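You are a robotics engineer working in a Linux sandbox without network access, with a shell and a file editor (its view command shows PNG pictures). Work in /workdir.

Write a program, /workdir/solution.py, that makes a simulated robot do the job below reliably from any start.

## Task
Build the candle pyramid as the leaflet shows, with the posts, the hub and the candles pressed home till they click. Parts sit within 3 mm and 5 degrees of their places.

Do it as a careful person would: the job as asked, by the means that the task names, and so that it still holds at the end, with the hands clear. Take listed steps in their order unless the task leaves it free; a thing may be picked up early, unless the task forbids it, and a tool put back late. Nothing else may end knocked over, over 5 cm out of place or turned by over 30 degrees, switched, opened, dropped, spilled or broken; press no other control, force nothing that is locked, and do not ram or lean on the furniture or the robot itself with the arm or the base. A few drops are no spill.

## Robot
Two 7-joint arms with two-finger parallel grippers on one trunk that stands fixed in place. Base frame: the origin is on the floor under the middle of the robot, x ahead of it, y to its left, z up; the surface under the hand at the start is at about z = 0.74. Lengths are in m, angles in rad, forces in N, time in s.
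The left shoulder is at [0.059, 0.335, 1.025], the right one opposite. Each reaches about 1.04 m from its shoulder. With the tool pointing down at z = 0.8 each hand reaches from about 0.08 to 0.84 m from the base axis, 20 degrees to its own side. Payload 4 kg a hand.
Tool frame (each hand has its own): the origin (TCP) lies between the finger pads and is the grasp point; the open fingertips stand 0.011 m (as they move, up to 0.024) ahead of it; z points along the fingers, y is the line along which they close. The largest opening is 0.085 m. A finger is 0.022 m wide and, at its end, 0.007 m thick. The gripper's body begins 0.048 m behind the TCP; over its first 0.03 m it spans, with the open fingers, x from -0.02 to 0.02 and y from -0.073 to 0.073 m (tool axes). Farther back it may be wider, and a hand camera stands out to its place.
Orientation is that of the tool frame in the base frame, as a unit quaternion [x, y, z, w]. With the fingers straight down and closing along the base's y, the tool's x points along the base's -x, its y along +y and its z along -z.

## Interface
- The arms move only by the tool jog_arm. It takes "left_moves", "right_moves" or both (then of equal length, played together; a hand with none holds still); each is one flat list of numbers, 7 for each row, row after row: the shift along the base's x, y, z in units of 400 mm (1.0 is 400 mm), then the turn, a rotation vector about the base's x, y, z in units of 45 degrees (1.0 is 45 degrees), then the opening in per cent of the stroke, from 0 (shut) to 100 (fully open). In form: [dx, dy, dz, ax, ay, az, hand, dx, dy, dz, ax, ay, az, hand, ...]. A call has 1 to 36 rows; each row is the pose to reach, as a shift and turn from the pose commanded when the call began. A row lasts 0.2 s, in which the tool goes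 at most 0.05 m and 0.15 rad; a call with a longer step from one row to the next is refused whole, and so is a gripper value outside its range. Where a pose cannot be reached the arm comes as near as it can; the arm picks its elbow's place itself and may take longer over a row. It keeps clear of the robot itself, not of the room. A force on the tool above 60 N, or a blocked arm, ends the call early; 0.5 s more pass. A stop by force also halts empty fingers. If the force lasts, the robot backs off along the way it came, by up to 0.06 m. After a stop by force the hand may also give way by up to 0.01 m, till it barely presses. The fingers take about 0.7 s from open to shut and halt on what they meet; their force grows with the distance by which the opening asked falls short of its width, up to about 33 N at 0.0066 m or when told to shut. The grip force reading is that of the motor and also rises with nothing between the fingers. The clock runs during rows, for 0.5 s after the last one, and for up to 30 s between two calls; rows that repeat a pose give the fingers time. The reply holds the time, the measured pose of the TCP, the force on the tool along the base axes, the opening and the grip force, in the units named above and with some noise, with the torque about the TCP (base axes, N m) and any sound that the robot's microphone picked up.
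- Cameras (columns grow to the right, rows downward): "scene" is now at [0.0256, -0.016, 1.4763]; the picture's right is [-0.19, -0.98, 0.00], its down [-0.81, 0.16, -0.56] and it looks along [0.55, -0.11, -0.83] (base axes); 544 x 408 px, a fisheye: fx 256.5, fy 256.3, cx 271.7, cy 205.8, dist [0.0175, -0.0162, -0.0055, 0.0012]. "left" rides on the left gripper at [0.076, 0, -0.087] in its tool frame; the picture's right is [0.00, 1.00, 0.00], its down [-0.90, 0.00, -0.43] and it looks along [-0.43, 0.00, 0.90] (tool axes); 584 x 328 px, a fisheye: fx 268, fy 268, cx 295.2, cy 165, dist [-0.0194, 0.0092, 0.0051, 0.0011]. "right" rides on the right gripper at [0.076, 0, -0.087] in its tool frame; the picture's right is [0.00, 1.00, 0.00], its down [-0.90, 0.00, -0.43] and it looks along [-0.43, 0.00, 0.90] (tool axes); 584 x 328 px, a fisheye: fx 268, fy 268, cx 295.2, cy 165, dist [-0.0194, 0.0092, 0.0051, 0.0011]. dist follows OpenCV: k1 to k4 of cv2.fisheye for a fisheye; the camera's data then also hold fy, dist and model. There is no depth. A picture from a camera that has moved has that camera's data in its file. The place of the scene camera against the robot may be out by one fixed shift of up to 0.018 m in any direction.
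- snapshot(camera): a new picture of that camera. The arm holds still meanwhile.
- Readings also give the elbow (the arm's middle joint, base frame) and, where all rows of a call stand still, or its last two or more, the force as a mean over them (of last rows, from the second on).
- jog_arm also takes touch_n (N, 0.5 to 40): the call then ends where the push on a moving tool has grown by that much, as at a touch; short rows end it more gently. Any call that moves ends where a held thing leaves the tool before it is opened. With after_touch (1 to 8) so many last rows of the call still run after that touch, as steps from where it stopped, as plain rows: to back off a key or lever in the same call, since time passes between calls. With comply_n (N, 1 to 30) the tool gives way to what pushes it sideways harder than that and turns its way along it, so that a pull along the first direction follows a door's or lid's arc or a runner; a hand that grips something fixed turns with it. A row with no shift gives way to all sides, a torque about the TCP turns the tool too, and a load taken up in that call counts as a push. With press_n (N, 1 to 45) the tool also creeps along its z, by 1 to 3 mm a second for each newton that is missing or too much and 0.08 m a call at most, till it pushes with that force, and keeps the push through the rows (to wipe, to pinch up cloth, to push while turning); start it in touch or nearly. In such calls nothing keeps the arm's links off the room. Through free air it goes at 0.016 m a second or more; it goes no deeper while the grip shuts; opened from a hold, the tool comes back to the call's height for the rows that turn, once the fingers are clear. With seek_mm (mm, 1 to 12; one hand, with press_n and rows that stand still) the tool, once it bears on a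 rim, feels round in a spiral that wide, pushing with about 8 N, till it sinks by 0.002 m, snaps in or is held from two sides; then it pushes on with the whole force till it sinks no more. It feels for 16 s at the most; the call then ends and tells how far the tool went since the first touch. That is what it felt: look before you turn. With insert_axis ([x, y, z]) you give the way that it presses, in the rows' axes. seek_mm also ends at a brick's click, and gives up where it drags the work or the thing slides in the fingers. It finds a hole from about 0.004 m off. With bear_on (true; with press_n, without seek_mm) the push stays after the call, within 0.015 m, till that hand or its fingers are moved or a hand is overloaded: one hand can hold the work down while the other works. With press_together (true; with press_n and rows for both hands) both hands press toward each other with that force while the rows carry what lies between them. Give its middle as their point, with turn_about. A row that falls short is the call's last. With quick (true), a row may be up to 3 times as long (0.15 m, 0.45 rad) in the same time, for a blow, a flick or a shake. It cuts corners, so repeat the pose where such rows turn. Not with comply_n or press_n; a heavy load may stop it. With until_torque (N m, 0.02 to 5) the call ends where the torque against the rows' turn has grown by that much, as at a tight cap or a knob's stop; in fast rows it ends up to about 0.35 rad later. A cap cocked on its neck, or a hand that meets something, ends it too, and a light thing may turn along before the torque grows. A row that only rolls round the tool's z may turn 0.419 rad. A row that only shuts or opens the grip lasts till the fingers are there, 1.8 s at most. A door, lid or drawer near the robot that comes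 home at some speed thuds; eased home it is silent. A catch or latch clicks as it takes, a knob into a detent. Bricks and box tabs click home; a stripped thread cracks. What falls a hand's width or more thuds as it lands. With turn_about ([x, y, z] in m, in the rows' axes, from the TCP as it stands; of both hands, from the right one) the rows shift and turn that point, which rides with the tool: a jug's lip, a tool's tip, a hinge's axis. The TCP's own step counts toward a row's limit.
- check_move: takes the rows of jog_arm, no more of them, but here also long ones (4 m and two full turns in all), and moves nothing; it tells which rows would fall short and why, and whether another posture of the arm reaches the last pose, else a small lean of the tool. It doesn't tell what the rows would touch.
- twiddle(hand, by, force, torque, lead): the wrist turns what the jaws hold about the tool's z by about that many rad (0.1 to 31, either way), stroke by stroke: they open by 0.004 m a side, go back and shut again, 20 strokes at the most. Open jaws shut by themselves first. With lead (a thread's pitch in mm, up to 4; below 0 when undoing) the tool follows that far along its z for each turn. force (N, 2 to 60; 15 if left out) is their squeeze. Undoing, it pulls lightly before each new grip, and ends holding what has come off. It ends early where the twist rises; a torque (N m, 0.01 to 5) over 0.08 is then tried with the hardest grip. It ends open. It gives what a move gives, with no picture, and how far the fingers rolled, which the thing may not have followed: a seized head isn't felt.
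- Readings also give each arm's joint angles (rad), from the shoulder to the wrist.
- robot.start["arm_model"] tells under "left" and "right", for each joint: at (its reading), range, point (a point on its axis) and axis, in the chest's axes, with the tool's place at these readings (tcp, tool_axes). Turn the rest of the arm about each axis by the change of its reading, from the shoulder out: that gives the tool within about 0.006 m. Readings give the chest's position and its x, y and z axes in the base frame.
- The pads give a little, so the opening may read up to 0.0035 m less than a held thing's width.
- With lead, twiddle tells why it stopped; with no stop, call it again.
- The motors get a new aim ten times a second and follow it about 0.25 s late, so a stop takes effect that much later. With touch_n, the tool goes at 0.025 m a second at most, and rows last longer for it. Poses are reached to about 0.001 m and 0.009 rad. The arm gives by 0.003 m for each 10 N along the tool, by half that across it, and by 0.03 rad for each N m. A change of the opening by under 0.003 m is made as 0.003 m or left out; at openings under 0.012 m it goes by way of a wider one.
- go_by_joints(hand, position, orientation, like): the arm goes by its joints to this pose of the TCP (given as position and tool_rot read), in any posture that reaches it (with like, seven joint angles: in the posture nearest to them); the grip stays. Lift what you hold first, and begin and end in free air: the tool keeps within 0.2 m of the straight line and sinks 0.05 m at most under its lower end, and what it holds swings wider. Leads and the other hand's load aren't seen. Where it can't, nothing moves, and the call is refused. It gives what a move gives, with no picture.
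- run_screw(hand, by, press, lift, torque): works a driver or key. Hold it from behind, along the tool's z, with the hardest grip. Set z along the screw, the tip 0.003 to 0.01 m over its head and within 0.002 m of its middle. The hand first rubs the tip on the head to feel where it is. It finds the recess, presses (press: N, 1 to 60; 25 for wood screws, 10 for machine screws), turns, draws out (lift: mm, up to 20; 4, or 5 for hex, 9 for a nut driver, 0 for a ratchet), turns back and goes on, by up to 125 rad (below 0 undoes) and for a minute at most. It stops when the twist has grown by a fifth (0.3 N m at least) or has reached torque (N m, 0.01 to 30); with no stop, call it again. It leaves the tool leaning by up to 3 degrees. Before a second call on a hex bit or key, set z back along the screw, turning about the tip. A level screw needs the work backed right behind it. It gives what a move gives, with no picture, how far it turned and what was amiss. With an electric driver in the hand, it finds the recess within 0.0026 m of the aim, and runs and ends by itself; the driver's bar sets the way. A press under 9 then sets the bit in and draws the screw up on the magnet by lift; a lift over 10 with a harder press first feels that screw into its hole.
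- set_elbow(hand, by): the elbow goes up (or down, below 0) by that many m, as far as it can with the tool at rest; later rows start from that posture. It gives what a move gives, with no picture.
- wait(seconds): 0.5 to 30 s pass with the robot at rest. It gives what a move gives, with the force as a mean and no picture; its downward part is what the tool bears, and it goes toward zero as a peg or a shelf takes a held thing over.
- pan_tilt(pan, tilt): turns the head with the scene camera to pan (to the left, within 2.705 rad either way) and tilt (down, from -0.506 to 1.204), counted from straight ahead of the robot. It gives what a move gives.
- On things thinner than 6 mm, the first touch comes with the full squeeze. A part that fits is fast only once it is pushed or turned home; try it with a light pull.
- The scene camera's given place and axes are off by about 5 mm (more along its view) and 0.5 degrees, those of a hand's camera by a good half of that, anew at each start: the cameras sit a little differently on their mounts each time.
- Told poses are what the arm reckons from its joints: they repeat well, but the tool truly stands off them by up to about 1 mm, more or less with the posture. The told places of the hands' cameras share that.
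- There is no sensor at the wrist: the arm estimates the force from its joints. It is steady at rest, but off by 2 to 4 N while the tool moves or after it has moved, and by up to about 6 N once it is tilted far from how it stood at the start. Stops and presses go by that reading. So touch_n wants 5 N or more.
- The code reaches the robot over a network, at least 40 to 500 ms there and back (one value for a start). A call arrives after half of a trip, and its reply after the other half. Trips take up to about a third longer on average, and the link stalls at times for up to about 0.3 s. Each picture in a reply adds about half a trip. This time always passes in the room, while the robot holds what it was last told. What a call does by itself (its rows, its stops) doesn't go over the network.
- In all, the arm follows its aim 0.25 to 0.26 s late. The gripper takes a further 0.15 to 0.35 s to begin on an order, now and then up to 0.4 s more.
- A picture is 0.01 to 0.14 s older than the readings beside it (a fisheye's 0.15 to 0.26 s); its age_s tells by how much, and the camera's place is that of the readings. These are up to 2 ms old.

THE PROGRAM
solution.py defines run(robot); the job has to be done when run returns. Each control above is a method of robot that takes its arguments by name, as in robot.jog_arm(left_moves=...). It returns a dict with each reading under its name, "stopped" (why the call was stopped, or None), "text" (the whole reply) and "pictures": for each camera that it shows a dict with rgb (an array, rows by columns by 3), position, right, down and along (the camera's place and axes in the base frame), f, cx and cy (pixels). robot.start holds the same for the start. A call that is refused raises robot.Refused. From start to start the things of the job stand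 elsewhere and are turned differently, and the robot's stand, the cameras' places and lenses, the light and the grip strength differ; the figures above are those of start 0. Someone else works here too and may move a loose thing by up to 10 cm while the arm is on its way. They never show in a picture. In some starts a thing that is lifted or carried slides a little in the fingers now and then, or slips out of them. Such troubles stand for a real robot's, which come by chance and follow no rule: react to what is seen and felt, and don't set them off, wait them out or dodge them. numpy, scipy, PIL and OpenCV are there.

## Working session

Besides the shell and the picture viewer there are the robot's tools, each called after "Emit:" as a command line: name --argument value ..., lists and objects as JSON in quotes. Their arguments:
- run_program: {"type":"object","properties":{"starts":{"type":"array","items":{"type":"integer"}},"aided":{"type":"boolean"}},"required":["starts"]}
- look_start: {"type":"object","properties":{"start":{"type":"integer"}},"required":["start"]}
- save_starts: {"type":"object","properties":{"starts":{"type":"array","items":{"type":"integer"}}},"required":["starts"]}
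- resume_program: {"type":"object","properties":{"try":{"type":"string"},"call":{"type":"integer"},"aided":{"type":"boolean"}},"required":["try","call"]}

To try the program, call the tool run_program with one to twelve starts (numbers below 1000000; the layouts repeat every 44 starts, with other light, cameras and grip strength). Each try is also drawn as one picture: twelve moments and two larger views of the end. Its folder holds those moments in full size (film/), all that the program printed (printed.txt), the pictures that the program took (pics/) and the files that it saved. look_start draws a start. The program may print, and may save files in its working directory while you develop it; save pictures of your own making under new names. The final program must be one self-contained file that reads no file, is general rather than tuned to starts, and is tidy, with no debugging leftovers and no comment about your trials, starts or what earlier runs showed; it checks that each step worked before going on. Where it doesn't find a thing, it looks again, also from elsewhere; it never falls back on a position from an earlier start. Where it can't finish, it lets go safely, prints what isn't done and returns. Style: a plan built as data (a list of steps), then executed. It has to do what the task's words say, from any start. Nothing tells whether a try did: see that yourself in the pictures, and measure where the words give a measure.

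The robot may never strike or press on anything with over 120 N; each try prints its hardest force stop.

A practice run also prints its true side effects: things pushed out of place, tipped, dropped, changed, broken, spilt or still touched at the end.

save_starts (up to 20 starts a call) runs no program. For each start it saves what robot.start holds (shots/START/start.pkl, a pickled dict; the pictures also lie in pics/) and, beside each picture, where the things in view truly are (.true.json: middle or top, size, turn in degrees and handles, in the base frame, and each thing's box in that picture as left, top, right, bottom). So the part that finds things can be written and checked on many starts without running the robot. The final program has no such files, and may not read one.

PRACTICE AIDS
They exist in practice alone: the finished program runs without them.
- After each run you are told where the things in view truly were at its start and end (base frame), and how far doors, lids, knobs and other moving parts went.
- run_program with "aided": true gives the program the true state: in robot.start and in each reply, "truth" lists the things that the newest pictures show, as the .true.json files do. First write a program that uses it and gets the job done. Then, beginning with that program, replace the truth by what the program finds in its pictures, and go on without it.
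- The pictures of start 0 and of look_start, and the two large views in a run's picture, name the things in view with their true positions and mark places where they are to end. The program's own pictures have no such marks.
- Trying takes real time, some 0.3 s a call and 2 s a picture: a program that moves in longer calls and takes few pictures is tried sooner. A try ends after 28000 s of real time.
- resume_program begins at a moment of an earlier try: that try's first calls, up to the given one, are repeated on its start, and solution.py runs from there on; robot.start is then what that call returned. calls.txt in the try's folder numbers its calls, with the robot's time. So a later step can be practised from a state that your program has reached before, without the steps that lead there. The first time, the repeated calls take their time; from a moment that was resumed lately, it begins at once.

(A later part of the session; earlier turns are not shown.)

```bash
cd /workdir/dev; wc -l src/*.py; cat src/90_plan.py
```

```text
   112 src/10_frames.py
    40 src/15_dev.py
   158 src/20_shapes.py
    99 src/25_parts.py
    41 src/26_kinds.py
    36 src/27_gripper.py
    57 src/29_colours.py
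    52 src/30_view.py
   170 src/40_fit.py
   159 src/50_hand.py
    91 src/60_room.py
   192 src/65_find.py
   204 src/70_scene.py
   286 src/75_grips.py
   451 src/80_work.py
   208 src/90_plan.py
  2356 total
# ---------------------------------------------------------------- the plan

# A part goes into one of the seats on its host.  From entry above the seat it is in the way in; the hand looks
# from aside where the part hides the seat.
Step = namedtuple("Step", "part host seats entry aside clicks fitting")


def step(part, host, places, z, entry, aside=0, clicks=False, fitting=Fitting):
    seats = [frame(np.append(place, z) * MM) @ spin(np.arctan2(place[1], place[0])) for place in places]
    return Step(part, host, seats, entry * MM, aside * MM, clicks, fitting)


CENTRE = [(0, 0)]
PLAN = [
    step("spindle", "base", CENTRE, 8, entry=16),
    *[step(figure, "spindle", RING_SEATS, STAGE_TOP, entry=7) for figure in ("tree", "tree", "snowman")],
    *[step("post", "base", POST_SEATS, 11, entry=13, clicks=True)] * 2,
    step("beam", "base", CENTRE, 159, entry=53, aside=35, fitting=Threading),
    *[step("candle", "base", CUP_SEATS, 25.5, entry=12.5, clicks=True)] * 4,
    step("hub", "spindle", CENTRE, 190.5, entry=13, aside=55, clicks=True),
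    *[step("vane", "hub", polar(VANE_RADIUS, np.arange(6) * 60 * DEG), HUB_TOP, entry=14, aside=25)] * 6,
]


def open_steps(scene):
    """The steps of the plan that are not done."""
    seated = Counter(body.name for body in scene.bodies if body.carrier)
    return [step for i, step in enumerate(PLAN) if sum(s.part == step.part for s in PLAN[:i]) >= seated[step.part]]


def goals_of(scene, step):
    """The poses in which a step's part may end."""
    host = scene.named(step.host)[0]
    taken = [body.pose[:3, 3] for body in scene.bodies if body.carrier is host]
    seats = [host.pose @ seat for seat in step.seats]
    return [seat @ spin(angle) for seat in seats if all(norm(seat[:3, 3] - place) > 8 * MM for place in taken)
            for angle in HOLDS[step.part].spins]


def direct_move(scene, step, parts):
    return best_move(scene, parts, HOLDS[step.part], goals_of(scene, step), step.entry + HOVER)


def turn_toward(scene, rotor, angle):
    """Turns a rotor by an angle, or by as much of it as one hand can.  Tells whether any hand could."""
    for part in (angle, angle * 2 / 3, angle / 2, angle / 3):
        if move := best_turn(scene, rotor, part):
            note("TURN", move.cost, move.part.name, move.hand.side, part / DEG, "of", angle / DEG)  #DEV
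            turn(scene, move, rotor, part)
            return True
    return False


def turn_base_back(scene):
    """Turns the base toward the heading that it had.  Tells whether there was anything to do."""
    angle = scene.base_turn + np.sign(scene.base_turn) * BEAM_PLAY
    return abs(scene.base_turn) > BEAM_PLAY and turn_toward(scene, scene.base, -angle)


def helpful_turns(scene, step, parts, cost):
    """The angles by which the host is worth turning to make a step easier, the best first."""
    host, options = scene.named(step.host)[0], []
    bother = 1.5 if host.name in ROTORS else 4
    if len(step.seats) == 1 or step.part == "post" or cost < bother + 3.5:
        return []
    pose = host.pose
    for angle in np.array([-120, -90, -60, -30, 30, 60, 90, 120]) * DEG:
        host.pose = pose @ spin(angle)
        move = direct_move(scene, step, parts)
        if move and move.cost + bother + 0.5 * abs(angle) < cost:
            options.append((move.cost + 0.5 * abs(angle), angle))
    host.pose = pose
    return [angle for _, angle in sorted(options)]


def fitting_grips(scene, step):
    """The hands and grips that get a step's part into a seat that stands still."""
    if step.host in ROTORS and len(step.seats) > 1:
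        return None
    room, goals, hover = Room(scene.bodies, TABLE_Z), goals_of(scene, step), step.entry + HOVER
    return [(hand, grip) for hand, grip in product(scene.hands, HOLDS[step.part].grips)
            if np.isfinite(best_setting(room, hand, [goal @ grip.end for goal in goals], grip.width, hover)[0])]


def transfer(scene, move, deliver):
    """Takes a part and delivers it, if the hand has had a close look at it; else it takes that look."""
    part = move.part
    if move.hand not in part.witnesses:
        return scene.examine(part, move.hand)
    try:
        take(scene, move)
        deliver()
    except Trouble:
        part.lost = part.carrier in (None, move.hand)
        scene.letdowns[move.hand, id(move.grip)] += 1
        if move.hand.load:
            give_up(scene, move)
        raise


def detour(scene, parts, wanted=None):
    """Lays one of the parts down where and how it is easier to take."""
    move = best_detour(scene, parts, wanted)
    if move is None:
        part = parts[0]
        return drag(scene, part) if part.witnesses else scene.examine(part, scene.nearer(part))
    note("DETOUR", move.cost, move.hand.side, move.width * 1000, show(move.part.pose), show(move.goal))  #DEV
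    transfer(scene, move, lambda: lay_down(scene, move))


def make_room(scene):
    """Moves a vane that the finished pyramid would keep the hands from.  Tells whether there is none."""
    base, future = scene.base, copy.copy(scene)
    future.bodies = scene.bodies + [Body("pyramid", pyramid_shape(), base.pose)]
    for vane in scene.named("vane"):
        if norm(vane.pose[:2, 3] - base.pose[:2, 3]) < SWEEP + 0.12:
            if not vane.witnesses:
                scene.examine(vane, scene.nearer(vane))
                return False
            later, now = best_detour(future, [vane]), best_detour(scene, [vane])
            if now and (later is None or later.cost > now.cost + 5):
                detour(scene, [vane])
                return False
    return True


def advance(scene, step):
    """Does the next thing that a step needs."""
    host = scene.named(step.host)[0]
    parts = [part for part in scene.named(step.part) if part.carrier is None]
    if not parts:
        scene.search()
        if all(part.carrier for part in scene.named(step.part)):
            raise Trouble(f"no {step.part} is to be seen")
        return
    if step.part == "hub" and turn_base_back(scene):
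        return
    for part, goal in product(parts, goals_of(scene, step)):
        if sits_on(part.pose, goal, part.name):
            if step.clicks and not part.clicked:
                press_on_top(scene, part)
            note("SITS", part.name, diff(goal, part.pose))  #DEV
            return part.ride_on(host)
    move = direct_move(scene, step, parts)
    note("PLAN", step.part, *([move.cost, move.hand.side, show(move.part.pose @ move.grasp), show(move.goal @ move.grasp), move.opening * 1000] if move else []))  #DEV
    if any(turn_toward(scene, host, angle) for angle in helpful_turns(scene, step, parts, move.cost if move else np.inf)):
        return
    if move:
        transfer(scene, move, step.fitting(scene, step, move).run)
    else:
        detour(scene, parts, fitting_grips(scene, step))


def persist(scene, action):
    """Repeats an action till it tells that it is done; after each mishap things are looked at again."""
    mishaps, shaken = 0, False
    for _ in range(30):
        try:
            if shaken:
                shaken = False
                review(scene)
            while lost := [body for body in scene.bodies if body.lost]:
                scene.examine(lost[0], scene.nearer(lost[0]))
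            if action():
                return
        except Trouble as trouble:
            print("Mishap:", trouble)
            note("TROUBLE", trouble)  #DEV
            mishaps, shaken = mishaps + 1, True
            if mishaps > 7:
                raise
    raise Trouble("it does not get on")


def next_step(scene, left):
    """Works on the first open step.  Tells whether fewer than so many are left."""
    if len(open_steps(scene)) >= left:
        advance(scene, open_steps(scene)[0])
    return len(open_steps(scene)) < left


def build(scene):
    scene.discover()
    with suppress(Trouble):
        persist(scene, lambda: make_room(scene))
    for _ in range(3):
        for _ in PLAN:
            if left := len(open_steps(scene)):
                persist(scene, lambda: next_step(scene, left))
        persist(scene, lambda: review(scene) or True)
        dev_final()  #DEV
        if not open_steps(scene):
            return


def run(robot):
    scene = Scene(robot)
    try:
        build(scene)
    except Trouble as trouble:
        print("Stopped:", trouble)
    finally:
        dev_save()  #DEV
        for hand in scene.hands:
            with suppress(Trouble):
                scene.park(hand)
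        if open_steps(scene):
            print("Not in place:", ", ".join(step.part for step in open_steps(scene)))
```

```bash
cd /workdir/dev; cat src/80_work.py
```

```text
# ---------------------------------------------------------------- handling

HOVER = 20 * MM         # a part waits this far over the mouth of its seat
# How far a thing that is in place may be off: sideways, in height (both mm), in tilt and in heading (degrees).
FOOTING = {"base": (1.5, 0.2, 0.05, 1), "spindle": (0.5, 0.5, 0.15, 5), "hub": (1.5, 1, 0.7, 8),
           "post": (0.5, 0.3, 0.5, 0.1)}
ROCKING = (0.5, 0.5, 1.5, 5)
# The parts that turn, and the angle after which they look the same.
ROTORS = {"spindle": 120 * DEG, "hub": 60 * DEG}
BEAM_PLAY = 3.5 * DEG       # the base lags so far behind a hand that turns it by the beam
SPINDLE_LEAN = 3.3 * DEG    # till the beam holds it
ROD_SHOULDER = 39 * MM      # where the beam, so far over its seat, comes to the thick part of the spindle's rod
NO_OFFSET = np.zeros(3)


def spiral(count, radius):
    """Level offsets that cover a disc evenly, from its middle outward."""
    numbers = np.arange(1, count + 1)
    return list(level(polar(radius * np.sqrt(numbers / count), 2.4 * numbers), 0))


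def close_on(scene, move):
    """Goes in from the stand-off and shuts the fingers on the part."""
    hand, goal = move.hand, move.part.pose @ move.grasp
    hand.glide(backed(goal, 0.04))
    hand.play(line(hand.pose, goal, 0.005) + [goal] * 2, touch_n=9)
    if gap(hand.pose, goal)[0] < 4 * MM:
        hand.set_grip(0)
        note("closed", move.part.name, hand.opening * 1000, "of", move.width * 1000)  #DEV
        if max(move.width - 4 * MM, 0.5 * MM) < hand.opening < move.width + 1.5 * MM:
            return
    let_go(scene, hand, move.opening)
    raise Trouble(f"the fingers missed the {move.part.name}")


def let_go(scene, hand, opening):
    """Opens the fingers and draws them back."""
    if hand.load:
        hand.load.ride_on(None)
    hand.load = None
    hand.set_grip(opening)
    room = scene.room(hand)
    ways = [backed(hand.pose, 0.04), backed(hand.pose, 0.025), shifted(hand.pose, UP * 0.04)]
    away = max(ways, key=lambda pose: min(room.leeway(hand, pose), 3 * MM) - (not hand.reaches(pose)))
    hand.play(line(hand.pose, away, 0.015) + [away] * 2)


def take(scene, move):
    """Picks a part up, after a last look whether it is still there."""
    hand, part, before = move.hand, move.part, move.part.pose
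    scene.use(hand)
    hand.grip = move.opening
    scene.travel(hand, backed(before @ move.grasp))
    fit({part: freedom(frame(part.middle), 0.5, 0.2, 0.2, 0.5)}, [hand.look()], scene.bodies, (5, 3, 2))
    report("pre", part, before); dev_truth(part)  #DEV
    if part.seen > 20 and (part.support < 0.5 or gap(before, part.pose)[0] > 3 * MM):
        raise Trouble(f"the {part.name} is not where it was")
    close_on(scene, move)
    error = inverse(hand.pose) @ part.pose @ move.grasp
    part.ride_on(hand)
    part.local = frame(error[:3, 3] * (1, 0, 1), turn_between(np.eye(4), error) * (0, 1, 0)) @ inverse(move.grasp)
    hand.load = part
    hand.glide(shifted(hand.pose, UP * LIFT), 0.01)


def fit_load(scene, hand, views, play, changes=((0, 0),)):
    """Fits what a hand holds, which can slide and swing between the pads; changes are such starts (mm, degrees)."""
    part, pads = hand.load, hand.pose @ frame(UP * 0.016)
    deviations = np.array([play * MM, 0.4 * MM, play * MM, 0.4 * DEG, 1.3 * play * DEG, 0.5 * DEG])
    poses = [shifted(pads @ spin(swing * DEG, 1) @ inverse(pads) @ part.pose, -UP * slide * MM) for slide, swing in changes]
    best_of(part, poses, lambda: fit({part: (pads, deviations)}, views, scene.bodies, (4 * play, 3, 2)))


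def look_at_load(scene, hand, doubtful=False):
    """A view past what a hand holds, which is measured in it.

    The hand's own camera hardly tells a slide from a swing, so where the part
    may have moved in the fingers the other hand looks at it too.
    """
    view, part = hand.look(), hand.load
    before = part.pose  #DEV
    fit_load(scene, hand, [view], 1.5)
    report("held", part, before)  #DEV
    steady = copy.copy(part)
    fit_load(scene, hand, [view], 1.5, product((0, 4, 9), (0, 6, -6, 14, -14)))
    doubtful |= part.merit > steady.merit + 0.12 or steady.support < 0.45
    if doubtful: report("DOUBT", part, steady.pose)  #DEV
    vars(part).update(vars(steady))
    if doubtful:
        with suppress(Trouble):
            views = scene.pictures(scene.other(hand), part, 2, 0.22, earlier=[view])
            fit_load(scene, hand, views, 3, product((0, 7, 14), (0, 8, -8, 16, -16, 28, -28)))
            fit_load(scene, hand, [view], 0.8)
            report("SECOND", part, steady.pose)  #DEV
        scene.use(hand)
    dev_truth(part)  #DEV
    view.carried.append(Body("load", part.shape, part.pose))
    return view


def is_loose(scene, body):
    """Whether this is the spindle while no beam holds it."""
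    return body.name == "spindle" and not any(beam.carrier for beam in scene.named("beam"))


def remeasure(scene, bodies, views, reaches=(10, 5, 3, 2)):
    """Fits things that are in place."""
    before = [body.pose for body in bodies]  #DEV
    freedoms = {body: freedom(body.pose, *(ROCKING if is_loose(scene, body) else FOOTING[body.name])) for body in bodies}
    fit(freedoms, views, scene.without(views[0].hand.load), reaches)
    if "track" not in [f.function for f in __import__("inspect").stack(0)]: [report("host", body, pose) for body, pose in zip(bodies, before)]  #DEV


def riders_turn(scene, rotor, riders, views):
    """How far a rotor has turned, going by the parts on it."""
    found = []
    for angle in sorted(wrap(ROUND), key=abs):
        ghosts = [Body(rider.name, rider.shape, swung(rotor, angle) @ rider.pose) for rider in riders]
        fit({ghost: freedom(rotor.pose, 1, 1, 0.5, 5) for ghost in ghosts}, views, scene.without(*riders), (10, 5, 3, 2))
        turns = [wrap(turn_between(rider.pose, ghost.pose)[2] - angle) for rider, ghost in zip(riders, ghosts)
                 if ghost.seen > 30 and ghost.merit > 0.85]
        found.append((len(turns), angle + np.median(turns or [0])))
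        if turns and len(turns) == sum(ghost.seen > 30 for ghost in ghosts):
            break
    if len(found) > 1: note("RIDERS", rotor.name, len(riders), [(n, round(a / DEG)) for n, a in found if n])  #DEV
    return max(found, key=lambda option: option[0])[1]


def track(scene, rotor, views):
    """Measures a rotor, which may have turned, or rocked to another side."""
    before, period = rotor.pose, ROTORS[rotor.name]
    riders = [body for body in scene.bodies if body.carrier is rotor and body.name not in ROTORS]
    refit = partial(remeasure, scene, [rotor], views)
    if is_loose(scene, rotor):
        upright = placed(spin(heading(before)), before[:3, 3])
        best_of(rotor, [before] + [upright @ frame(rotvec=(*polar(SPINDLE_LEAN, way), 0)) for way in ROUND[::3]], refit)
    angles = [riders_turn(scene, rotor, riders, views)] if riders else np.arange(-period / 2, period / 2, 10 * DEG)
    best_of(rotor, [rotor.pose @ spin(angle) for angle in angles], refit)
    report("track", rotor, before)  #DEV


def turn(scene, move, rotor, angle):
    """Turns the base, or the spindle together with the hub."""
    hand = move.hand
    scene.use(hand)
    hand.grip = move.opening
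    scene.travel(hand, backed(move.part.pose @ move.grasp))
    remeasure(scene, [rotor], [hand.look()], (5, 3, 2))
    close_on(scene, move)
    start = move.part.pose @ move.grasp
    try:
        hand.follow([swung(rotor, part) @ start for part in np.linspace(0, angle, int(abs(angle) / 0.06) + 2)])
    finally:
        turned = turn_between(start, hand.pose)[2]
        axle = scene.base if rotor is scene.base else scene.named("spindle")[0]
        axle.pose = axle.pose @ spin(turned)
        scene.base_turn += turned * (rotor is scene.base)
        let_go(scene, hand, move.opening)
    if rotor is scene.base:
        before = heading(rotor.pose)
        review(scene)
        scene.base_turn += wrap(heading(rotor.pose) - before)
    else:
        track(scene, rotor, scene.pictures(hand, rotor, 2))


def lay_down(scene, move):
    """Lays what a hand holds on the mat, or back where it came from."""
    hand, part = move.hand, move.part
    scene.travel(hand, shifted(move.goal @ inverse(part.local), UP * LIFT))
    look_at_load(scene, hand, was_righted(move))
    end = shifted(move.goal @ inverse(part.local), -UP * MM)
    hand.glide(shifted(end, UP * 8 * MM), 0.01)
    hand.play(line(hand.pose, end, 0.002) + [end] * 2, touch_n=6)
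    let_go(scene, hand, move.width + RELEASE)
    part.lost = True


def was_righted(move):
    """Whether a move stands up a round part that had fallen; the slanting grip for that is a loose one."""
    return move.part.name in WAISTS and lean(move.origin) > lean(move.goal) + 15 * DEG


def give_up(scene, move):
    """Frees a hand of its load after a mishap."""
    hand, part = move.hand, move.part
    with suppress(Trouble):
        hand.set_grip(0)
        if hand.opening > move.width / 2:
            lay_down(scene, move._replace(goal=move.origin))
    if hand.load:
        hand.set_grip(0)
        if hand.opening > move.width / 2:
            hand.play(line(hand.pose, shifted(hand.pose, -UP * 0.25), 0.008), touch_n=6)
        part.pose = shifted(part.pose, UP * (TABLE_Z - part.points()[:, 2].min()))
        let_go(scene, hand, move.opening)
        scene.seek(part, hand, *WIDE_LOOK)


def press_down(hand, forces, depth):
    """Pushes harder and harder till it clicks or till depth() shows that the fingers slide."""
    clicks = hand.clicks
    for force in forces:
        hand.play([hand.pose] * 5, press_n=force, insert_axis=[0, 0, -1])
        note("press", force, depth() * 1000, hand.clicks - clicks)  #DEV
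        if hand.clicks > clicks or depth() < -4 * MM:
            break
    hand.play([hand.pose] * 5, press_n=3, insert_axis=[0, 0, -1])


def feel_down(scene, hand, touch):
    """Comes down with shut fingers to a pose or a little lower.  Tells whether they met something."""
    scene.use(hand)
    hand.set_grip(0)
    scene.travel(hand, shifted(touch, UP * HOVER))
    below = shifted(touch, -UP * 5 * MM)
    return bool(hand.play(line(hand.pose, below, 0.002) + [below] * 2, touch_n=6)["stopped"])


def press_on_top(scene, part):
    """Presses a part home with the tips of the shut fingers."""
    room = Room(scene.without(part), TABLE_Z)
    top = carry(part.pose, UP * part.shape.skin[:, 2].max())
    tips = [(abs(pitch) / 5, placed(tool_down(yaw, pitch * DEG), top) @ frame((0, -3 * MM, -TIP_CLOSED)))
            for yaw, pitch in product(ROUND, (0, 6, -6, 12, -12, 20))]
    options = [(cost + hand.effort(pose, shifted(pose, UP * HOVER)), (hand, pose))
               for hand in scene.hands for cost, pose in tips]
    best = cheapest(options, lambda option: room.crowding(option[1], 0))[1]
    if best is None:
        raise Trouble(f"no hand gets at the top of the {part.name}")
    hand, touch = best
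    clicks = hand.clicks
    touched = feel_down(scene, hand, touch)
    if touched and hand.clicks == clicks:
        press_down(hand, (20, 28, 36, 45), lambda: hand.pose[2, 3] - touch[2, 3] + 2 * MM)
    part.clicked = hand.clicks > clicks or (touched and abs(hand.pose[2, 3] - touch[2, 3]) < 4 * MM)
    hand.play(line(hand.pose, shifted(touch, UP * HOVER), 0.015))
    if not part.clicked:
        part.lost = True
        raise Trouble(f"the {part.name} did not click")


def drag(scene, part):
    """Draws a part that no grip fits toward the open, under the tips of the shut fingers."""
    best = best_drag(scene, part)
    part.lost = True
    if best is None:
        raise Trouble(f"no hand gets at the {part.name}")
    hand, touch, stroke = best
    note("DRAG", part.name, hand.side, show(touch), stroke * 1000)  #DEV
    if feel_down(scene, hand, touch):
        end = shifted(hand.pose, stroke)
        hand.play([hand.pose] * 3 + line(hand.pose, end, 0.002) + [end] * 2, press_n=4, insert_axis=[0, 0, -1])
        part.pose = shifted(part.pose, stroke / 2)
    hand.glide(shifted(hand.pose, UP * LIFT), 0.008)


def sits_on(pose, seat, name):
    """Whether a part at a pose sits in a seat; one that is still to be pressed home stands a little proud."""
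    distance, angle = gap(pose, seat)
    if HOLDS[name].spins is ROUND or name == "beam":
        angle = lean(inverse(seat) @ pose)
    return distance < 4.5 * MM and angle < 7 * DEG


def is_seated(scene, part, views):
    """Whether the views show a part where it is meant to be, or do not show that place."""
    seen = Body(part.name, part.shape, part.pose)
    fit({seen: freedom(part.pose, 2, 3, 3, 3)}, views, scene.without(part), (8, 5, 3, 2))
    report("CHECK", seen, part.pose); dev_truth(part)  #DEV
    return seen.seen < 30 or (seen.merit > 0.75 and sits_on(seen.pose, part.pose, part.name))


def looks_seated(scene, hand, part):
    """Looks from near by whether a part sits where it should."""
    views = scene.pictures(hand, part, 2)
    for rotor in (part.carrier, part):
        if rotor.name in ROTORS:
            track(scene, rotor, views)
    return is_seated(scene, part, views)


def unseat(scene, part):
    """A part is not in its seat after all; nor then is what rides on it."""
    for body in [part] + [body for body in scene.bodies if body.rides_on(part)]:
        body.ride_on(None)
        body.lost, body.slack = True, TUMBLED


def view_pyramid(scene):
    """Views of the pyramid from all round; it is sought if it has been moved."""
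    base = scene.base
    for radius in (0.15, 0.3, None):
        hand, before = scene.nearer(base), heading(base.pose)
        views = scene.pictures(hand, base, 4, 0.28, base.middle + UP * 0.08)
        remeasure(scene, [base], views)
        if base.support > (0.5 if radius == 0.15 else 0.3):
            return views
        if radius:
            scene.seek(base, hand, 0.35, radius)
            base.pose = base.pose @ spin(np.pi * (abs(wrap(heading(base.pose) - before)) > np.pi / 2))
    raise Trouble("the base is not to be seen")


def review(scene):
    """Measures the pyramid anew and finds the parts that have left their seats."""
    views = view_pyramid(scene)
    for part in [part for name in HOLDS for part in scene.named(name)]:
        if part.carrier and part.name in ROTORS:
            track(scene, part, views)
        if part.carrier and not (is_seated(scene, part, views) or any(looks_seated(scene, h, part) for h in scene.hands)):
            note("UNSEATED", part.name)  #DEV
            unseat(scene, part)


class Fitting:
    """Brings the part that a hand holds into its seat."""

    def __init__(self, scene, step, move):
        self.scene, self.step, self.move = scene, step, move
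        self.hand, self.part, self.host = move.hand, move.part, scene.named(step.host)[0]
        self.local = inverse(self.host.pose) @ move.goal
        self.guides = [self.host]
        self.nudge = NO_OFFSET      # how far beside the seat the part is tried

    def seat(self):
        return self.host.pose @ self.local

    def over(self, height):
        """The part's pose on its way in, so high over its seat."""
        return shifted(self.seat() @ frame(UP * height), self.nudge)

    def tool(self, height):
        return self.over(height) @ inverse(self.part.local)

    def height(self):
        return (inverse(self.seat()) @ self.part.pose)[2, 3]

    def reconsider(self):
        """Picks seat and heading anew if the part now sits so in the fingers that the hand has no room."""
        hand, hover, room = self.hand, self.step.entry + HOVER, Room(self.scene.without(self.part), TABLE_Z)
        distance, angle = gap(self.part.local, inverse(self.move.grasp))
        if distance < 3 * MM and angle < 3 * DEG:
            return
        for goals in ([self.seat()], goals_of(self.scene, self.step)):
            poses = [goal @ inverse(self.part.local) for goal in goals]
            pose = best_setting(room, hand, poses, self.move.width, hover)[1]
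            if pose is not None:
                self.local = inverse(self.host.pose) @ pose @ self.part.local
                return self.scene.travel(hand, self.tool(hover))
        raise Trouble(f"the {self.part.name} has slid too far in the fingers")

    def aim(self, doubtful):
        """Measures the seat and the part anew and ends just over the mouth."""
        scene, hand, entry = self.scene, self.hand, self.step.entry
        room, views = scene.room(hand), []
        high = self.tool(entry + HOVER)
        sides = [high @ frame((0, side * self.step.aside, 0)) for side in (1, -1) if self.step.aside]
        for pose in [pose for pose in sides if hand.can_follow([pose]) and room.leeway(hand, pose) > 8 * MM] or [high]:
            hand.glide(pose)
            views.append(look_at_load(scene, hand, doubtful and not views))
        remeasure(scene, self.guides, views)
        if self.host.support < 0.3 and self.host.seen > 30:
            raise Trouble(f"the {self.host.name} is not where it was")
        self.reconsider()
        hand.glide(self.tool(entry + HOVER))
        hand.glide(self.tool(entry + 7 * MM))
        remeasure(scene, self.guides, views + [look_at_load(scene, hand)], (5, 3, 2))

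    def way(self, start, end, step):
        """Tool poses from one height over the seat to another."""
        return [self.tool(height) for height in np.linspace(start, end, min(int(abs(end - start) / step) + 1, 36))]

    def lower(self, height):
        """Goes down from a height till the part touches."""
        hand = self.hand
        for _ in range(2):
            hand.glide(self.tool(height))
        hand.play(self.way(height, -7 * MM, 2 * MM), touch_n=6)
        note("TOUCH", self.part.name, tuple((self.nudge[:2] * 1000).round(1).tolist()), diff(self.seat(), self.part.pose))  #DEV
        if hand.opening < self.move.width / 2:
            raise Trouble(f"the {self.part.name} has left the fingers")

    def insert(self):
        """Tries the seat, and then places around it, till the part goes in."""
        entry = self.step.entry
        for attempt, nudge in enumerate([NO_OFFSET] * 3 + spiral(4, 1.5 * MM) + spiral(8, 3.5 * MM)[1:]):
            self.nudge = nudge
            self.aim(doubtful=attempt == 2 or (attempt == 0 and was_righted(self.move)))
            self.lower(entry + 4 * MM)
            if self.height() < min(max(entry / 2, entry - 6 * MM), 10 * MM):
                return
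            self.hand.follow(self.way(self.height() + 2 * MM, entry + HOVER, 4 * MM))
        raise Trouble(f"the {self.part.name} does not go into its seat")

    def run(self):
        scene, hand, part = self.scene, self.hand, self.part
        scene.travel(hand, self.tool(self.step.entry + HOVER))
        clicks = hand.clicks
        self.insert()
        if self.step.clicks and hand.clicks == clicks:
            press_down(hand, (12, 17, 22, 27), self.height)
        part.pose = self.seat()
        let_go(scene, hand, self.move.width + RELEASE)
        part.clicked = hand.clicks > clicks
        part.ride_on(self.host)
        self.check()

    def check(self):
        scene, part = self.scene, self.part
        if not any(looks_seated(scene, self.hand, part) for _ in range(2)) or part.clicked != self.step.clicks:
            note("UNSEATED", part.name)  #DEV
            unseat(scene, part)


class Threading(Fitting):
    """The beam goes over the tip of the leaning spindle, draws it upright, and then goes onto the posts."""

    def __init__(self, scene, step, move):
        super().__init__(scene, step, move)
        self.spindle, self.posts = scene.named("spindle")[0], scene.named("post")
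        self.guides += [self.spindle] + self.posts
        self.beside = NO_OFFSET     # how far beside the rod the beam is tried

    def seat(self):
        one, other = (carry(post.pose, UP * 0.155) for post in self.posts)
        pose = super().seat()
        along = np.arctan2(other[1] - one[1], other[0] - one[0])
        return placed(spin(wrap(along - heading(pose), np.pi)) @ pose, (*(one + other)[:2] / 2, pose[2, 3]))

    def over(self, height):
        pose = super().over(height)
        rod = carry(self.spindle.pose, UP * min(pose[2, 3] + 6 * MM - self.spindle.pose[2, 3], 0.2))
        aside = (rod - self.seat()[:3, 3]) * (1, 1, 0) + self.beside
        return shifted(pose, aside * np.interp(height, (22 * MM, 34 * MM), (0, 1)))

    def lower(self, height):
        """Where the beam catches on the shoulder of the rod, it is lifted a little and tried close by."""
        for beside in [NO_OFFSET] + spiral(14, 2.3 * MM)[1:] + [NO_OFFSET]:
            self.beside = beside
            super().lower(height)
            height = self.height() + 4 * MM
            if abs(self.height() - ROD_SHOULDER) > 4.5 * MM:
                break
            self.hand.glide(self.tool(height))

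    def check(self):
        self.spindle.pose = placed(spin(heading(self.spindle.pose)), self.spindle.pose[:3, 3])
        super().check()
```

```bash
cd /workdir/dev; cat src/65_find.py src/70_scene.py
```

```text
# ---------------------------------------------------------------- finding things

CELL = 4 * MM
MAT_AREA = np.array([(0.16, -0.70), (1.22, 0.70)])


@lru_cache(maxsize=None)
def samples(shape):
    """Some points a little inside a shape, and their colours; a little bare wood on it tells nothing."""
    tones = [tone for tone in np.unique(shape.tones) if tone != PALE or np.mean(shape.tones == PALE) > 0.5]
    chosen = np.concatenate([mine[np.linspace(0, len(mine) - 1, 72 // len(tones)).astype(int)]
                             for mine in (np.flatnonzero(shape.tones == tone) for tone in tones)])
    near = cKDTree(shape.skin).query_ball_point(shape.skin[chosen], 0.014)
    return np.array([shape.skin[some].mean(0) for some in near]), shape.tones[chosen]


class Floorplan:
    """What the views show at each place and height over the mat, apart from the things known."""

    def __init__(self, views, known=(), area=MAT_AREA):
        self.views, self.corner = views, area[0]
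        self.blocks = np.ceil((area[1] - area[0]) / CELL / 4).astype(int)
        self.clear = [view.covers(np.indices(view.size).T) & ~np.any([view.silhouette(b) for b in view.carried], 0)
                      for view in views]
        self.taken = [np.zeros(view.colours.shape, bool) for view in views]
        self.layers, self.known = {}, []
        self.bare = self.layer(MAT, 0)[..., 0] > 0.5
        for body in known:
            self.explain(body)

    def explain(self, body):
        colours = range(8) if body.name == "leaflet" else np.unique(body.shape.tones)
        for view, taken in zip(self.views, self.taken):
            taken[colours] |= view.silhouette(body)
        self.known.append(body)
        self.layers = {}

    def place(self, cells):
        return self.corner + np.multiply(cells, CELL)

    def layer(self, colour, height):
        """For each cell, the shares of the views that speak for and against the colour being there."""
        if (colour, height) not in self.layers:
            coarse = self.place(np.indices(self.blocks).transpose(1, 2, 0) * 4 + 1.5)
            points = np.dstack([coarse, np.full(self.blocks, TABLE_Z + height)])
            sums = 0
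            for view, clear, taken in zip(self.views, self.clear, self.taken):
                chance, free = view.colours[colour], clear & ~taken[colour]
                picture = np.dstack([chance * free, ~chance * free, clear * np.uint8(255)])
                nearness = (0.3 / norm(points - UP * height - view.pose[:3, 3])) ** 2
                grid = cv2.resize(np.dstack([view.project(points), nearness]).astype(np.float32), None, fx=4, fy=4)
                sums = sums + cv2.remap(picture, grid[..., 0], grid[..., 1], cv2.INTER_LINEAR) * grid[..., 2:]
            self.layers[colour, height] = sums[..., :2] / (sums[..., 2:] + 30)
        return self.layers[colour, height]

    def table(self):
        """The corners of the mat, as far as the arms reach."""
        cells = np.argwhere(cv2.morphologyEx(self.bare.astype(np.uint8), cv2.MORPH_OPEN, np.ones((7, 7))))
        near = norm(np.abs(self.place(cells)) - SHOULDER[:2]) < 0.96
        return self.place(cv2.convexHull(cells[near])[:, 0])

    def scores(self, shape, pose):
        """How well a shape in this attitude matches at each cell: its colours inside, others around."""
        points, tones = samples(shape)
        points = carry(pose, points)
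        ways = polar(1.0, np.arange(16) * 22.5 * DEG)
        to_edge = (carry(pose, shape.skin)[:, :2] @ ways.T).max(0) - points[:, :2] @ ways.T + 6 * MM
        around = points[:, :2] + ways[to_edge.argmin(1)] * to_edge.min(1)[:, None]
        total = np.zeros(self.blocks * 4, np.float32)
        for point, outside, colour in zip(points, around, tones):
            spacing = 8 * MM if point[2] < 0.045 else 20 * MM
            layer = self.layer(colour, round(point[2] / spacing) * spacing)
            for place, (plus, minus) in ((point[:2], (1, 0.3)), (outside, (-1, 0))):
                here, there = zip(*[(slice(max(-k, 0), max(n - max(k, 0), 0)), slice(max(k, 0), max(n + min(k, 0), 0)))
                                    for k, n in zip(np.rint(place / CELL).astype(int), total.shape)])
                total[here] += plus * layer[there][..., 0] - minus * layer[there][..., 1]
        return total / len(points)

    def guesses(self, name, rests, table):
        """Bodies of a kind as they may lie on the table, the likeliest first."""
        shape, found = KINDS[name].shape, []
        for way in rests:
            for yaw in way.yaws:
                pose = spin(yaw) @ way.pose
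                scores = self.scores(shape, pose)
                peaks = np.argwhere((scores >= cv2.dilate(scores, np.ones((7, 7)))) & (scores > 0.01))
                found += [(scores[i, j], shifted(pose, (*self.place((i, j)), TABLE_Z)), way.slack) for i, j in peaks]
        found = [guess for guess in found if inset(table, carry(guess[1], shape.middle)) > -0.02]
        found.sort(key=lambda guess: -guess[0])
        return [Body(name, shape, pose, slack) for score, pose, slack in found if score > 0.25 * found[0][0]]

    def matches(self, guesses, count):
        """So many different ones of the guesses, fitted to the views, the best first."""
        tried = []
        for guess in guesses:
            near = max(0.012, 0.2 * guess.shape.radius)
            if len(tried) < count and not any(other.slack is guess.slack and norm(guess.middle - other.middle) < near
                                              and gap(guess.pose, other.pose)[1] < 25 * DEG for other in tried):
                tried.append(guess)
        bodies = [Body(guess.name, guess.shape, guess.pose, guess.slack) for guess in tried]
        for body in bodies:
            self.settle(body, best_views(body, self.views))
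        return sorted(bodies, key=lambda body: 0.1 * (body.slack is TUMBLED) - body.merit)

    def novelty(self, body):
        """How much of a body shows in its colours where no known thing accounts for them."""
        points, tones = samples(body.shape)
        chances = [0]
        for view, clear, taken in zip(self.views, self.clear, self.taken):
            pixels = view.project(carry(body.pose, points))
            inside = view.covers(pixels)
            x, y = np.rint(pixels[inside]).astype(int).T
            chances += list((view.colours[tones[inside], y, x] * ~taken[tones[inside], y, x])[clear[y, x]] / 255)
        return np.mean(chances)

    def settle(self, body, views):
        """Fits a thing that lies about.

        A pose loses its contrast if it sinks into the mat, floats, or only borrows the edges of known things.
        """
        widest = 1.7 * body.slack[0] * MM * views[0].focal[0] / norm(body.middle - views[0].pose[:3, 3])
        reaches = [reach for reach in (20, 12, 8, 5) if reach < widest] + [3, 2]
        fit({body: freedom(frame(body.middle), *body.slack, 8)}, views, self.known, reaches)
        points = body.points()
        height = points[:, 2].min() - TABLE_Z
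        if height > 0:
            near = [other for other in self.known if norm(other.middle - body.middle) < other.shape.radius + 0.1]
            height = min([height] + [cKDTree(other.points()).query(points)[0].min() / 2 for other in near])
        body.contrast *= np.interp(abs(height), (4 * MM, 9 * MM), (1, 0)) * min(self.novelty(body) / 0.15, 1)

    def polish(self, body):
        """Fits a thing once more; one that may lean on something is also tried in other attitudes."""
        changes, views = [(0, 0, 0)], best_views(body, self.views)
        if body.slack is TUMBLED:
            changes += [(6, 0, 0), (6, 0, -12), (6, 0, 12), (0, 20, 0), (0, -20, 0)]
        if body.name == "vane":
            changes += [(5, 50, 0), (-3, -50, 0), (6, 15, -12), (6, 15, 12), (0, 180, 0)]
        middle = frame(body.shape.skin.mean(0))
        tips = [(UP * z * MM, middle @ frame(rotvec=(roll * DEG, pitch * DEG, 0)) @ inverse(middle))
                for z, roll, pitch in changes]
        for _ in range(3):
            before = body.merit
            best_of(body, [shifted(body.pose @ tip, rise) for rise, tip in tips], lambda: self.settle(body, views))
            if abs(body.merit - before) < 0.03:
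                break

    def identify(self, name, rests, count, table, hints=()):
        """Up to so many things of a kind that are not known yet; they count as known from then on."""
        found = []
        for least in (0.85, 0.6):
            if len(found) < count:
                for body in self.matches([*hints, *self.guesses(name, rests, table)], (count + 6) * len(rests)):
                    alone = all(overlap(body, other) < 0.4 for other in self.known if other.name == name)
                    if len(found) < count and body.merit > least and body.contrast > 0.1 and alone:
                        self.polish(body)
                        self.explain(body)
                        found.append(body)
        return found


def best_of(body, poses, refit):
    """Fits a body from each of some poses and leaves it in the best."""
    results = []
    for pose in poses:
        body.pose = pose
        refit()
        results.append(copy.copy(body))
    vars(body).update(vars(max(results, key=lambda result: result.evidence)))


def best_views(body, views, count=5):
    """The views that show a body whole and from near by."""
    points = carry(body.pose, samples(body.shape)[0][::4])

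    def worth(view):
        eye = view.pose[:3, 3]
        shown = view.covers(view.project(points)) & in_sight(points, eye, view.carried)
        return shown.mean() ** 2 / norm(body.middle - eye)
    ranked = sorted(((worth(view), i) for i, view in enumerate(views)), reverse=True)
    return [views[i] for value, i in ranked[:count] if value >= 0.25 * ranked[0][0]]


def overlap(one, other):
    """The share of a body that lies in or close to another."""
    return (cKDTree(other.points() * (1, 1, 0.2)).query(one.points() * (1, 1, 0.2))[0] < 4 * MM).mean()


def inset(polygon, point):
    """How far inside a polygon a point lies."""
    return cv2.pointPolygonTest(polygon.astype(np.float32), (float(point[0]), float(point[1])), True)


# ---------------------------------------------------------------- the workplace

OVER_ALL = 1.07     # at this height the hands pass over everything
# Where the left hand stands for pictures of the whole mat: x, y, yaw, pitch.  The right hand mirrors it.
SURVEY = [(0.40, 0.40, 35, 10), (0.58, 0.22, 30, 20), (0.56, 0.05, 90, 5), (0.56, 0.33, 90, 0),
          (0.60, 0.30, 180, -5), (0.42, 0.20, 180, 0), (0.56, 0.44, 270, 0), (0.56, 0.12, 270, 0)]
NEAR_LOOK, WIDE_LOOK = (0.2, 0.04), (0.3, 0.16)     # the camera's distance and the radius searched
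MOUNT_PLAY = np.array([3 * MM] * 3 + [0.3 * DEG] * 3)


def aimed_at(point, yaw, pitch, distance):
    """The tool pose whose camera looks at a point."""
    tool = tool_down(yaw, pitch)
    camera = tool @ CAMERA_IN_TOOL
    return placed(tool, point - camera[:3, 2] * distance - camera[:3, 3])


class Scene:
    """The two hands, and all that is known about the things on the mat."""

    def __init__(self, robot):
        self.hands = [Hand(robot, "left"), Hand(robot, "right")]
        self.bodies = []
        self.table = None
        self.floor = OVER_ALL - 0.05
        self.surveys = 0
        self.base_turn = 0.0        # how far the hands have turned the base
        self.letdowns = Counter()   # how often a hand had a mishap with a grip
        DEV["scene"] = self  #DEV

    def named(self, name):
        return [body for body in self.bodies if body.name == name]

    @property
    def base(self):
        return self.named("base")[0]

    def without(self, *some):
        return [body for body in self.bodies if body not in some]

    def other(self, hand):
        return self.hands[hand is self.hands[0]]

    def nearer(self, body):
        return min(self.hands, key=lambda hand: norm(body.middle - hand.shoulder))

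    def room(self, hand):
        other = self.other(hand)
        return Room(self.without(hand.load) + (other.limbs() if other.load else other.limbs()[1:2]), self.floor)

    def travel(self, hand, pose):
        if hand.stuck or hand.flipped:
            self.unwind(hand)
        way = self.room(hand).route(hand, pose)
        if way is None:
            raise Trouble(f"there is no free way for the {hand.side} hand")
        hand.follow(way)

    def park(self, hand):
        if gap(hand.pose, hand.home)[0] > 0.04:
            self.travel(hand, hand.home)

    def unwind(self, hand):
        """Brings an arm back to its usual posture, by way of a place high over the table."""
        room, inward = self.room(hand), unit((hand.shoulder - hand.pose[:3, 3]) * (1, 1, 0))
        for level_out, distance in product((0, 0.5), (0, 0.08, 0.2)):
            tilt = frame(rotvec=level_out * np.cross(UP, hand.pose[:3, 2]))
            high = placed(tilt @ hand.pose, (*(hand.pose[:3, 3] + inward * distance)[:2], OVER_ALL + 0.03))
            if hand.pose[2, 3] < OVER_ALL and (way := room.route(hand, high)):
                with suppress(Trouble):
                    hand.follow(way)
        hand.stuck = False
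        if hand.pose[2, 3] > OVER_ALL - 0.07:
            hand.straighten()

    def use(self, hand):
        """Clears the air over the table for one hand, unless the other holds something there."""
        if self.other(hand).load is None:
            self.park(self.other(hand))
        if hand.load is None:
            if hand.stuck or hand.flipped or hand.joints[1] < 0 or abs(hand.joints[0]) > 2.2:
                self.unwind(hand)
            hand.raise_elbow()

    def pictures(self, hand, body, count, distance=0.2, point=None, earlier=()):
        """Views of a body from near by, from sides other than those of the earlier views."""
        self.use(hand)
        point, other = body.middle if point is None else point, self.other(hand)
        limbs = other.limbs() if other.load else []
        room, others = self.room(hand), self.without(body, hand.load) + limbs
        targets = carry(body.pose, samples(body.shape)[0][::3])
        poses = [(10 * extra + abs(pitch - 10) / 40, aimed_at(point, yaw * DEG, pitch * DEG, distance + extra))
                 for yaw, pitch, extra in product(range(0, 360, 20), range(-35, 41, 15), (0, 0.04, 0.1))]
        poses = [(cost + hand.strain(pose), pose) for cost, pose in poses
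                 if hand.strain(pose) < 0.9 and hand.sign * (wrist_of(pose) - wrist_of(other.pose))[1] > 0.17]
        views = list(earlier)

        def toil(pose):
            alike = max([(pose @ CAMERA_IN_TOOL)[:3, 2] @ view.pose[:3, 2] for view in views], default=0)
            return 10 * max(alike - 0.7, 0) + gap(hand.pose, pose)[0] + 0.2 * abs(hand.posture(pose)[3] - hand.roll)

        def hindrance(pose):
            if room.leeway(hand, pose) < 0.025:
                return np.inf
            return 3 * (1 - in_sight(targets, carry(pose, CAMERA_IN_TOOL[:3, 3]), others).mean())

        for _ in range(count):
            best = islice(ranked([(cost + toil(pose), pose) for cost, pose in poses], hindrance), 6)
            way = next(filter(None, (room.route(hand, pose) for _, pose in best)), None)
            if way is None:
                raise Trouble(f"the {hand.side} hand cannot get a view of the {body.name}")
            hand.follow(way)
            views.append(hand.look())
            views[-1].carried += limbs
        return views

    def survey(self):
        """Pictures of the whole mat from high above, from other places each time."""
        views = []
        shift, swing = polar(0.06 * min(self.surveys, 1), 2.4 * self.surveys), (0, 35, -35)[self.surveys % 3]
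        self.surveys += 1
        for hand in self.hands:
            self.use(hand)
            hand.grip = FULL_OPENING
            for x, y, yaw, pitch in SURVEY:
                usual = placed(tool_down(hand.sign * yaw * DEG, pitch * DEG), (x, hand.sign * y, OVER_ALL))
                varied = placed(spin(swing * DEG) @ usual, usual[:3, 3] + (*shift, 0))
                if way := self.room(hand).route(hand, varied if hand.strain(varied) < 0.9 else usual):
                    hand.follow(way)
                    views.append(hand.look())
        return views

    def calibrate(self, base, views, reaches):
        """Finds how each camera sits on its hand, from views of the base."""
        for hand in self.hands:
            mine = [view for view in views if view.hand is hand]
            fit({base: freedom(frame(base.pose[:3, 3]), 5, 0.01, 0.01, 5)}, mine, self.bodies, reaches, MOUNT_PLAY)
            note("mount", hand.side, diff(np.eye(4), hand.mount_error), show(base.pose), base.support)  #DEV

    def discover(self):
        """Finds the base, calibrates the cameras on it, and finds the things on the mat."""
        for hand in self.hands:
            hand.straighten()
        views = []
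        for _ in range(3):
            views += self.survey()
            plan = Floorplan(views)
            self.table = plan.table()
            rough = plan.matches(plan.guesses("base", KINDS["base"].rests, self.table), 4)
            if rough:
                self.calibrate(rough[0], views, (10, 6, 3, 2))
                self.locate(views, after_mishap=False)
                if all(len(self.named(name)) == kind.count for name, kind in KINDS.items()):
                    break
        if not self.named("base"):
            raise Trouble("the base is not to be seen")
        self.floor = TABLE_Z
        for hand in self.hands[::-1]:
            views += self.pictures(hand, self.base, 4, 0.21)
        self.calibrate(self.base, views, (4, 2, 2))

    def locate(self, views, after_mishap):
        """Finds all that is not built into the pyramid; what is missed is sought again when the rest is known."""
        built = [body for body in self.bodies if after_mishap and (body.carrier or body.name == "base")]
        plan = Floorplan(views, built)
        for name, kind in list(KINDS.items()) * 2:
            count = kind.count - sum(body.name == name for body in plan.known)
            hints = [body for body in self.named(name) if body not in built]
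            found = plan.identify(name, kind.rests + (kind.falls if after_mishap else []), count, self.table, hints)
            if count and (after_mishap or len(found) < count or min(b.merit for b in found) < 0.85): note("locate", name, count, [(round(float(b.merit), 2), round(lean(b.pose) / DEG)) for b in found])  #DEV
        self.bodies = plan.known

    def search(self):
        """Looks over the whole mat again."""
        self.locate(self.survey(), after_mishap=True)

    def seek(self, body, hand, distance, radius):
        """Looks for a body within a radius of where it was.  Tells whether it is there."""
        kind, centre = KINDS[body.name], body.middle[:2]
        views = self.pictures(hand, body, 3, distance)
        others = [other for other in self.without(body) if not other.rides_on(body)]
        plan = Floorplan(views, others, centre + np.array([[-1], [1]]) * (radius + 2 * kind.shape.radius + 0.02))
        found = plan.identify(body.name, kind.rests + kind.falls, 1, centre + circle(radius + 0.02), [body])
        note("examine", body.name, *[(diff(body.pose, b.pose), round(lean(b.pose) / DEG), round(float(b.support), 2), round(float(b.contrast), 2)) for b in found])  #DEV
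        if not found or (found[0].merit < 0.82 and norm(found[0].middle - body.middle) > 6 * MM):
            return False
        body.pose, body.slack = found[0].pose, found[0].slack
        dev_state("examine " + body.name); dev_truth(body)  #DEV
        return True

    def examine(self, part, hand):
        """Measures a loose part from near by.  If it has gone, looks around there and then over the whole mat."""
        part.witnesses = [hand] if part.lost else part.witnesses + [hand]
        before = part.middle
        if not self.seek(part, hand, *NEAR_LOOK):
            part.witnesses = []
            if not self.seek(part, hand, *WIDE_LOOK):
                self.bodies.remove(part)
                self.search()
            elif not part.lost and norm(part.middle - before) > 0.02:
                self.search()
        part.lost = False
```

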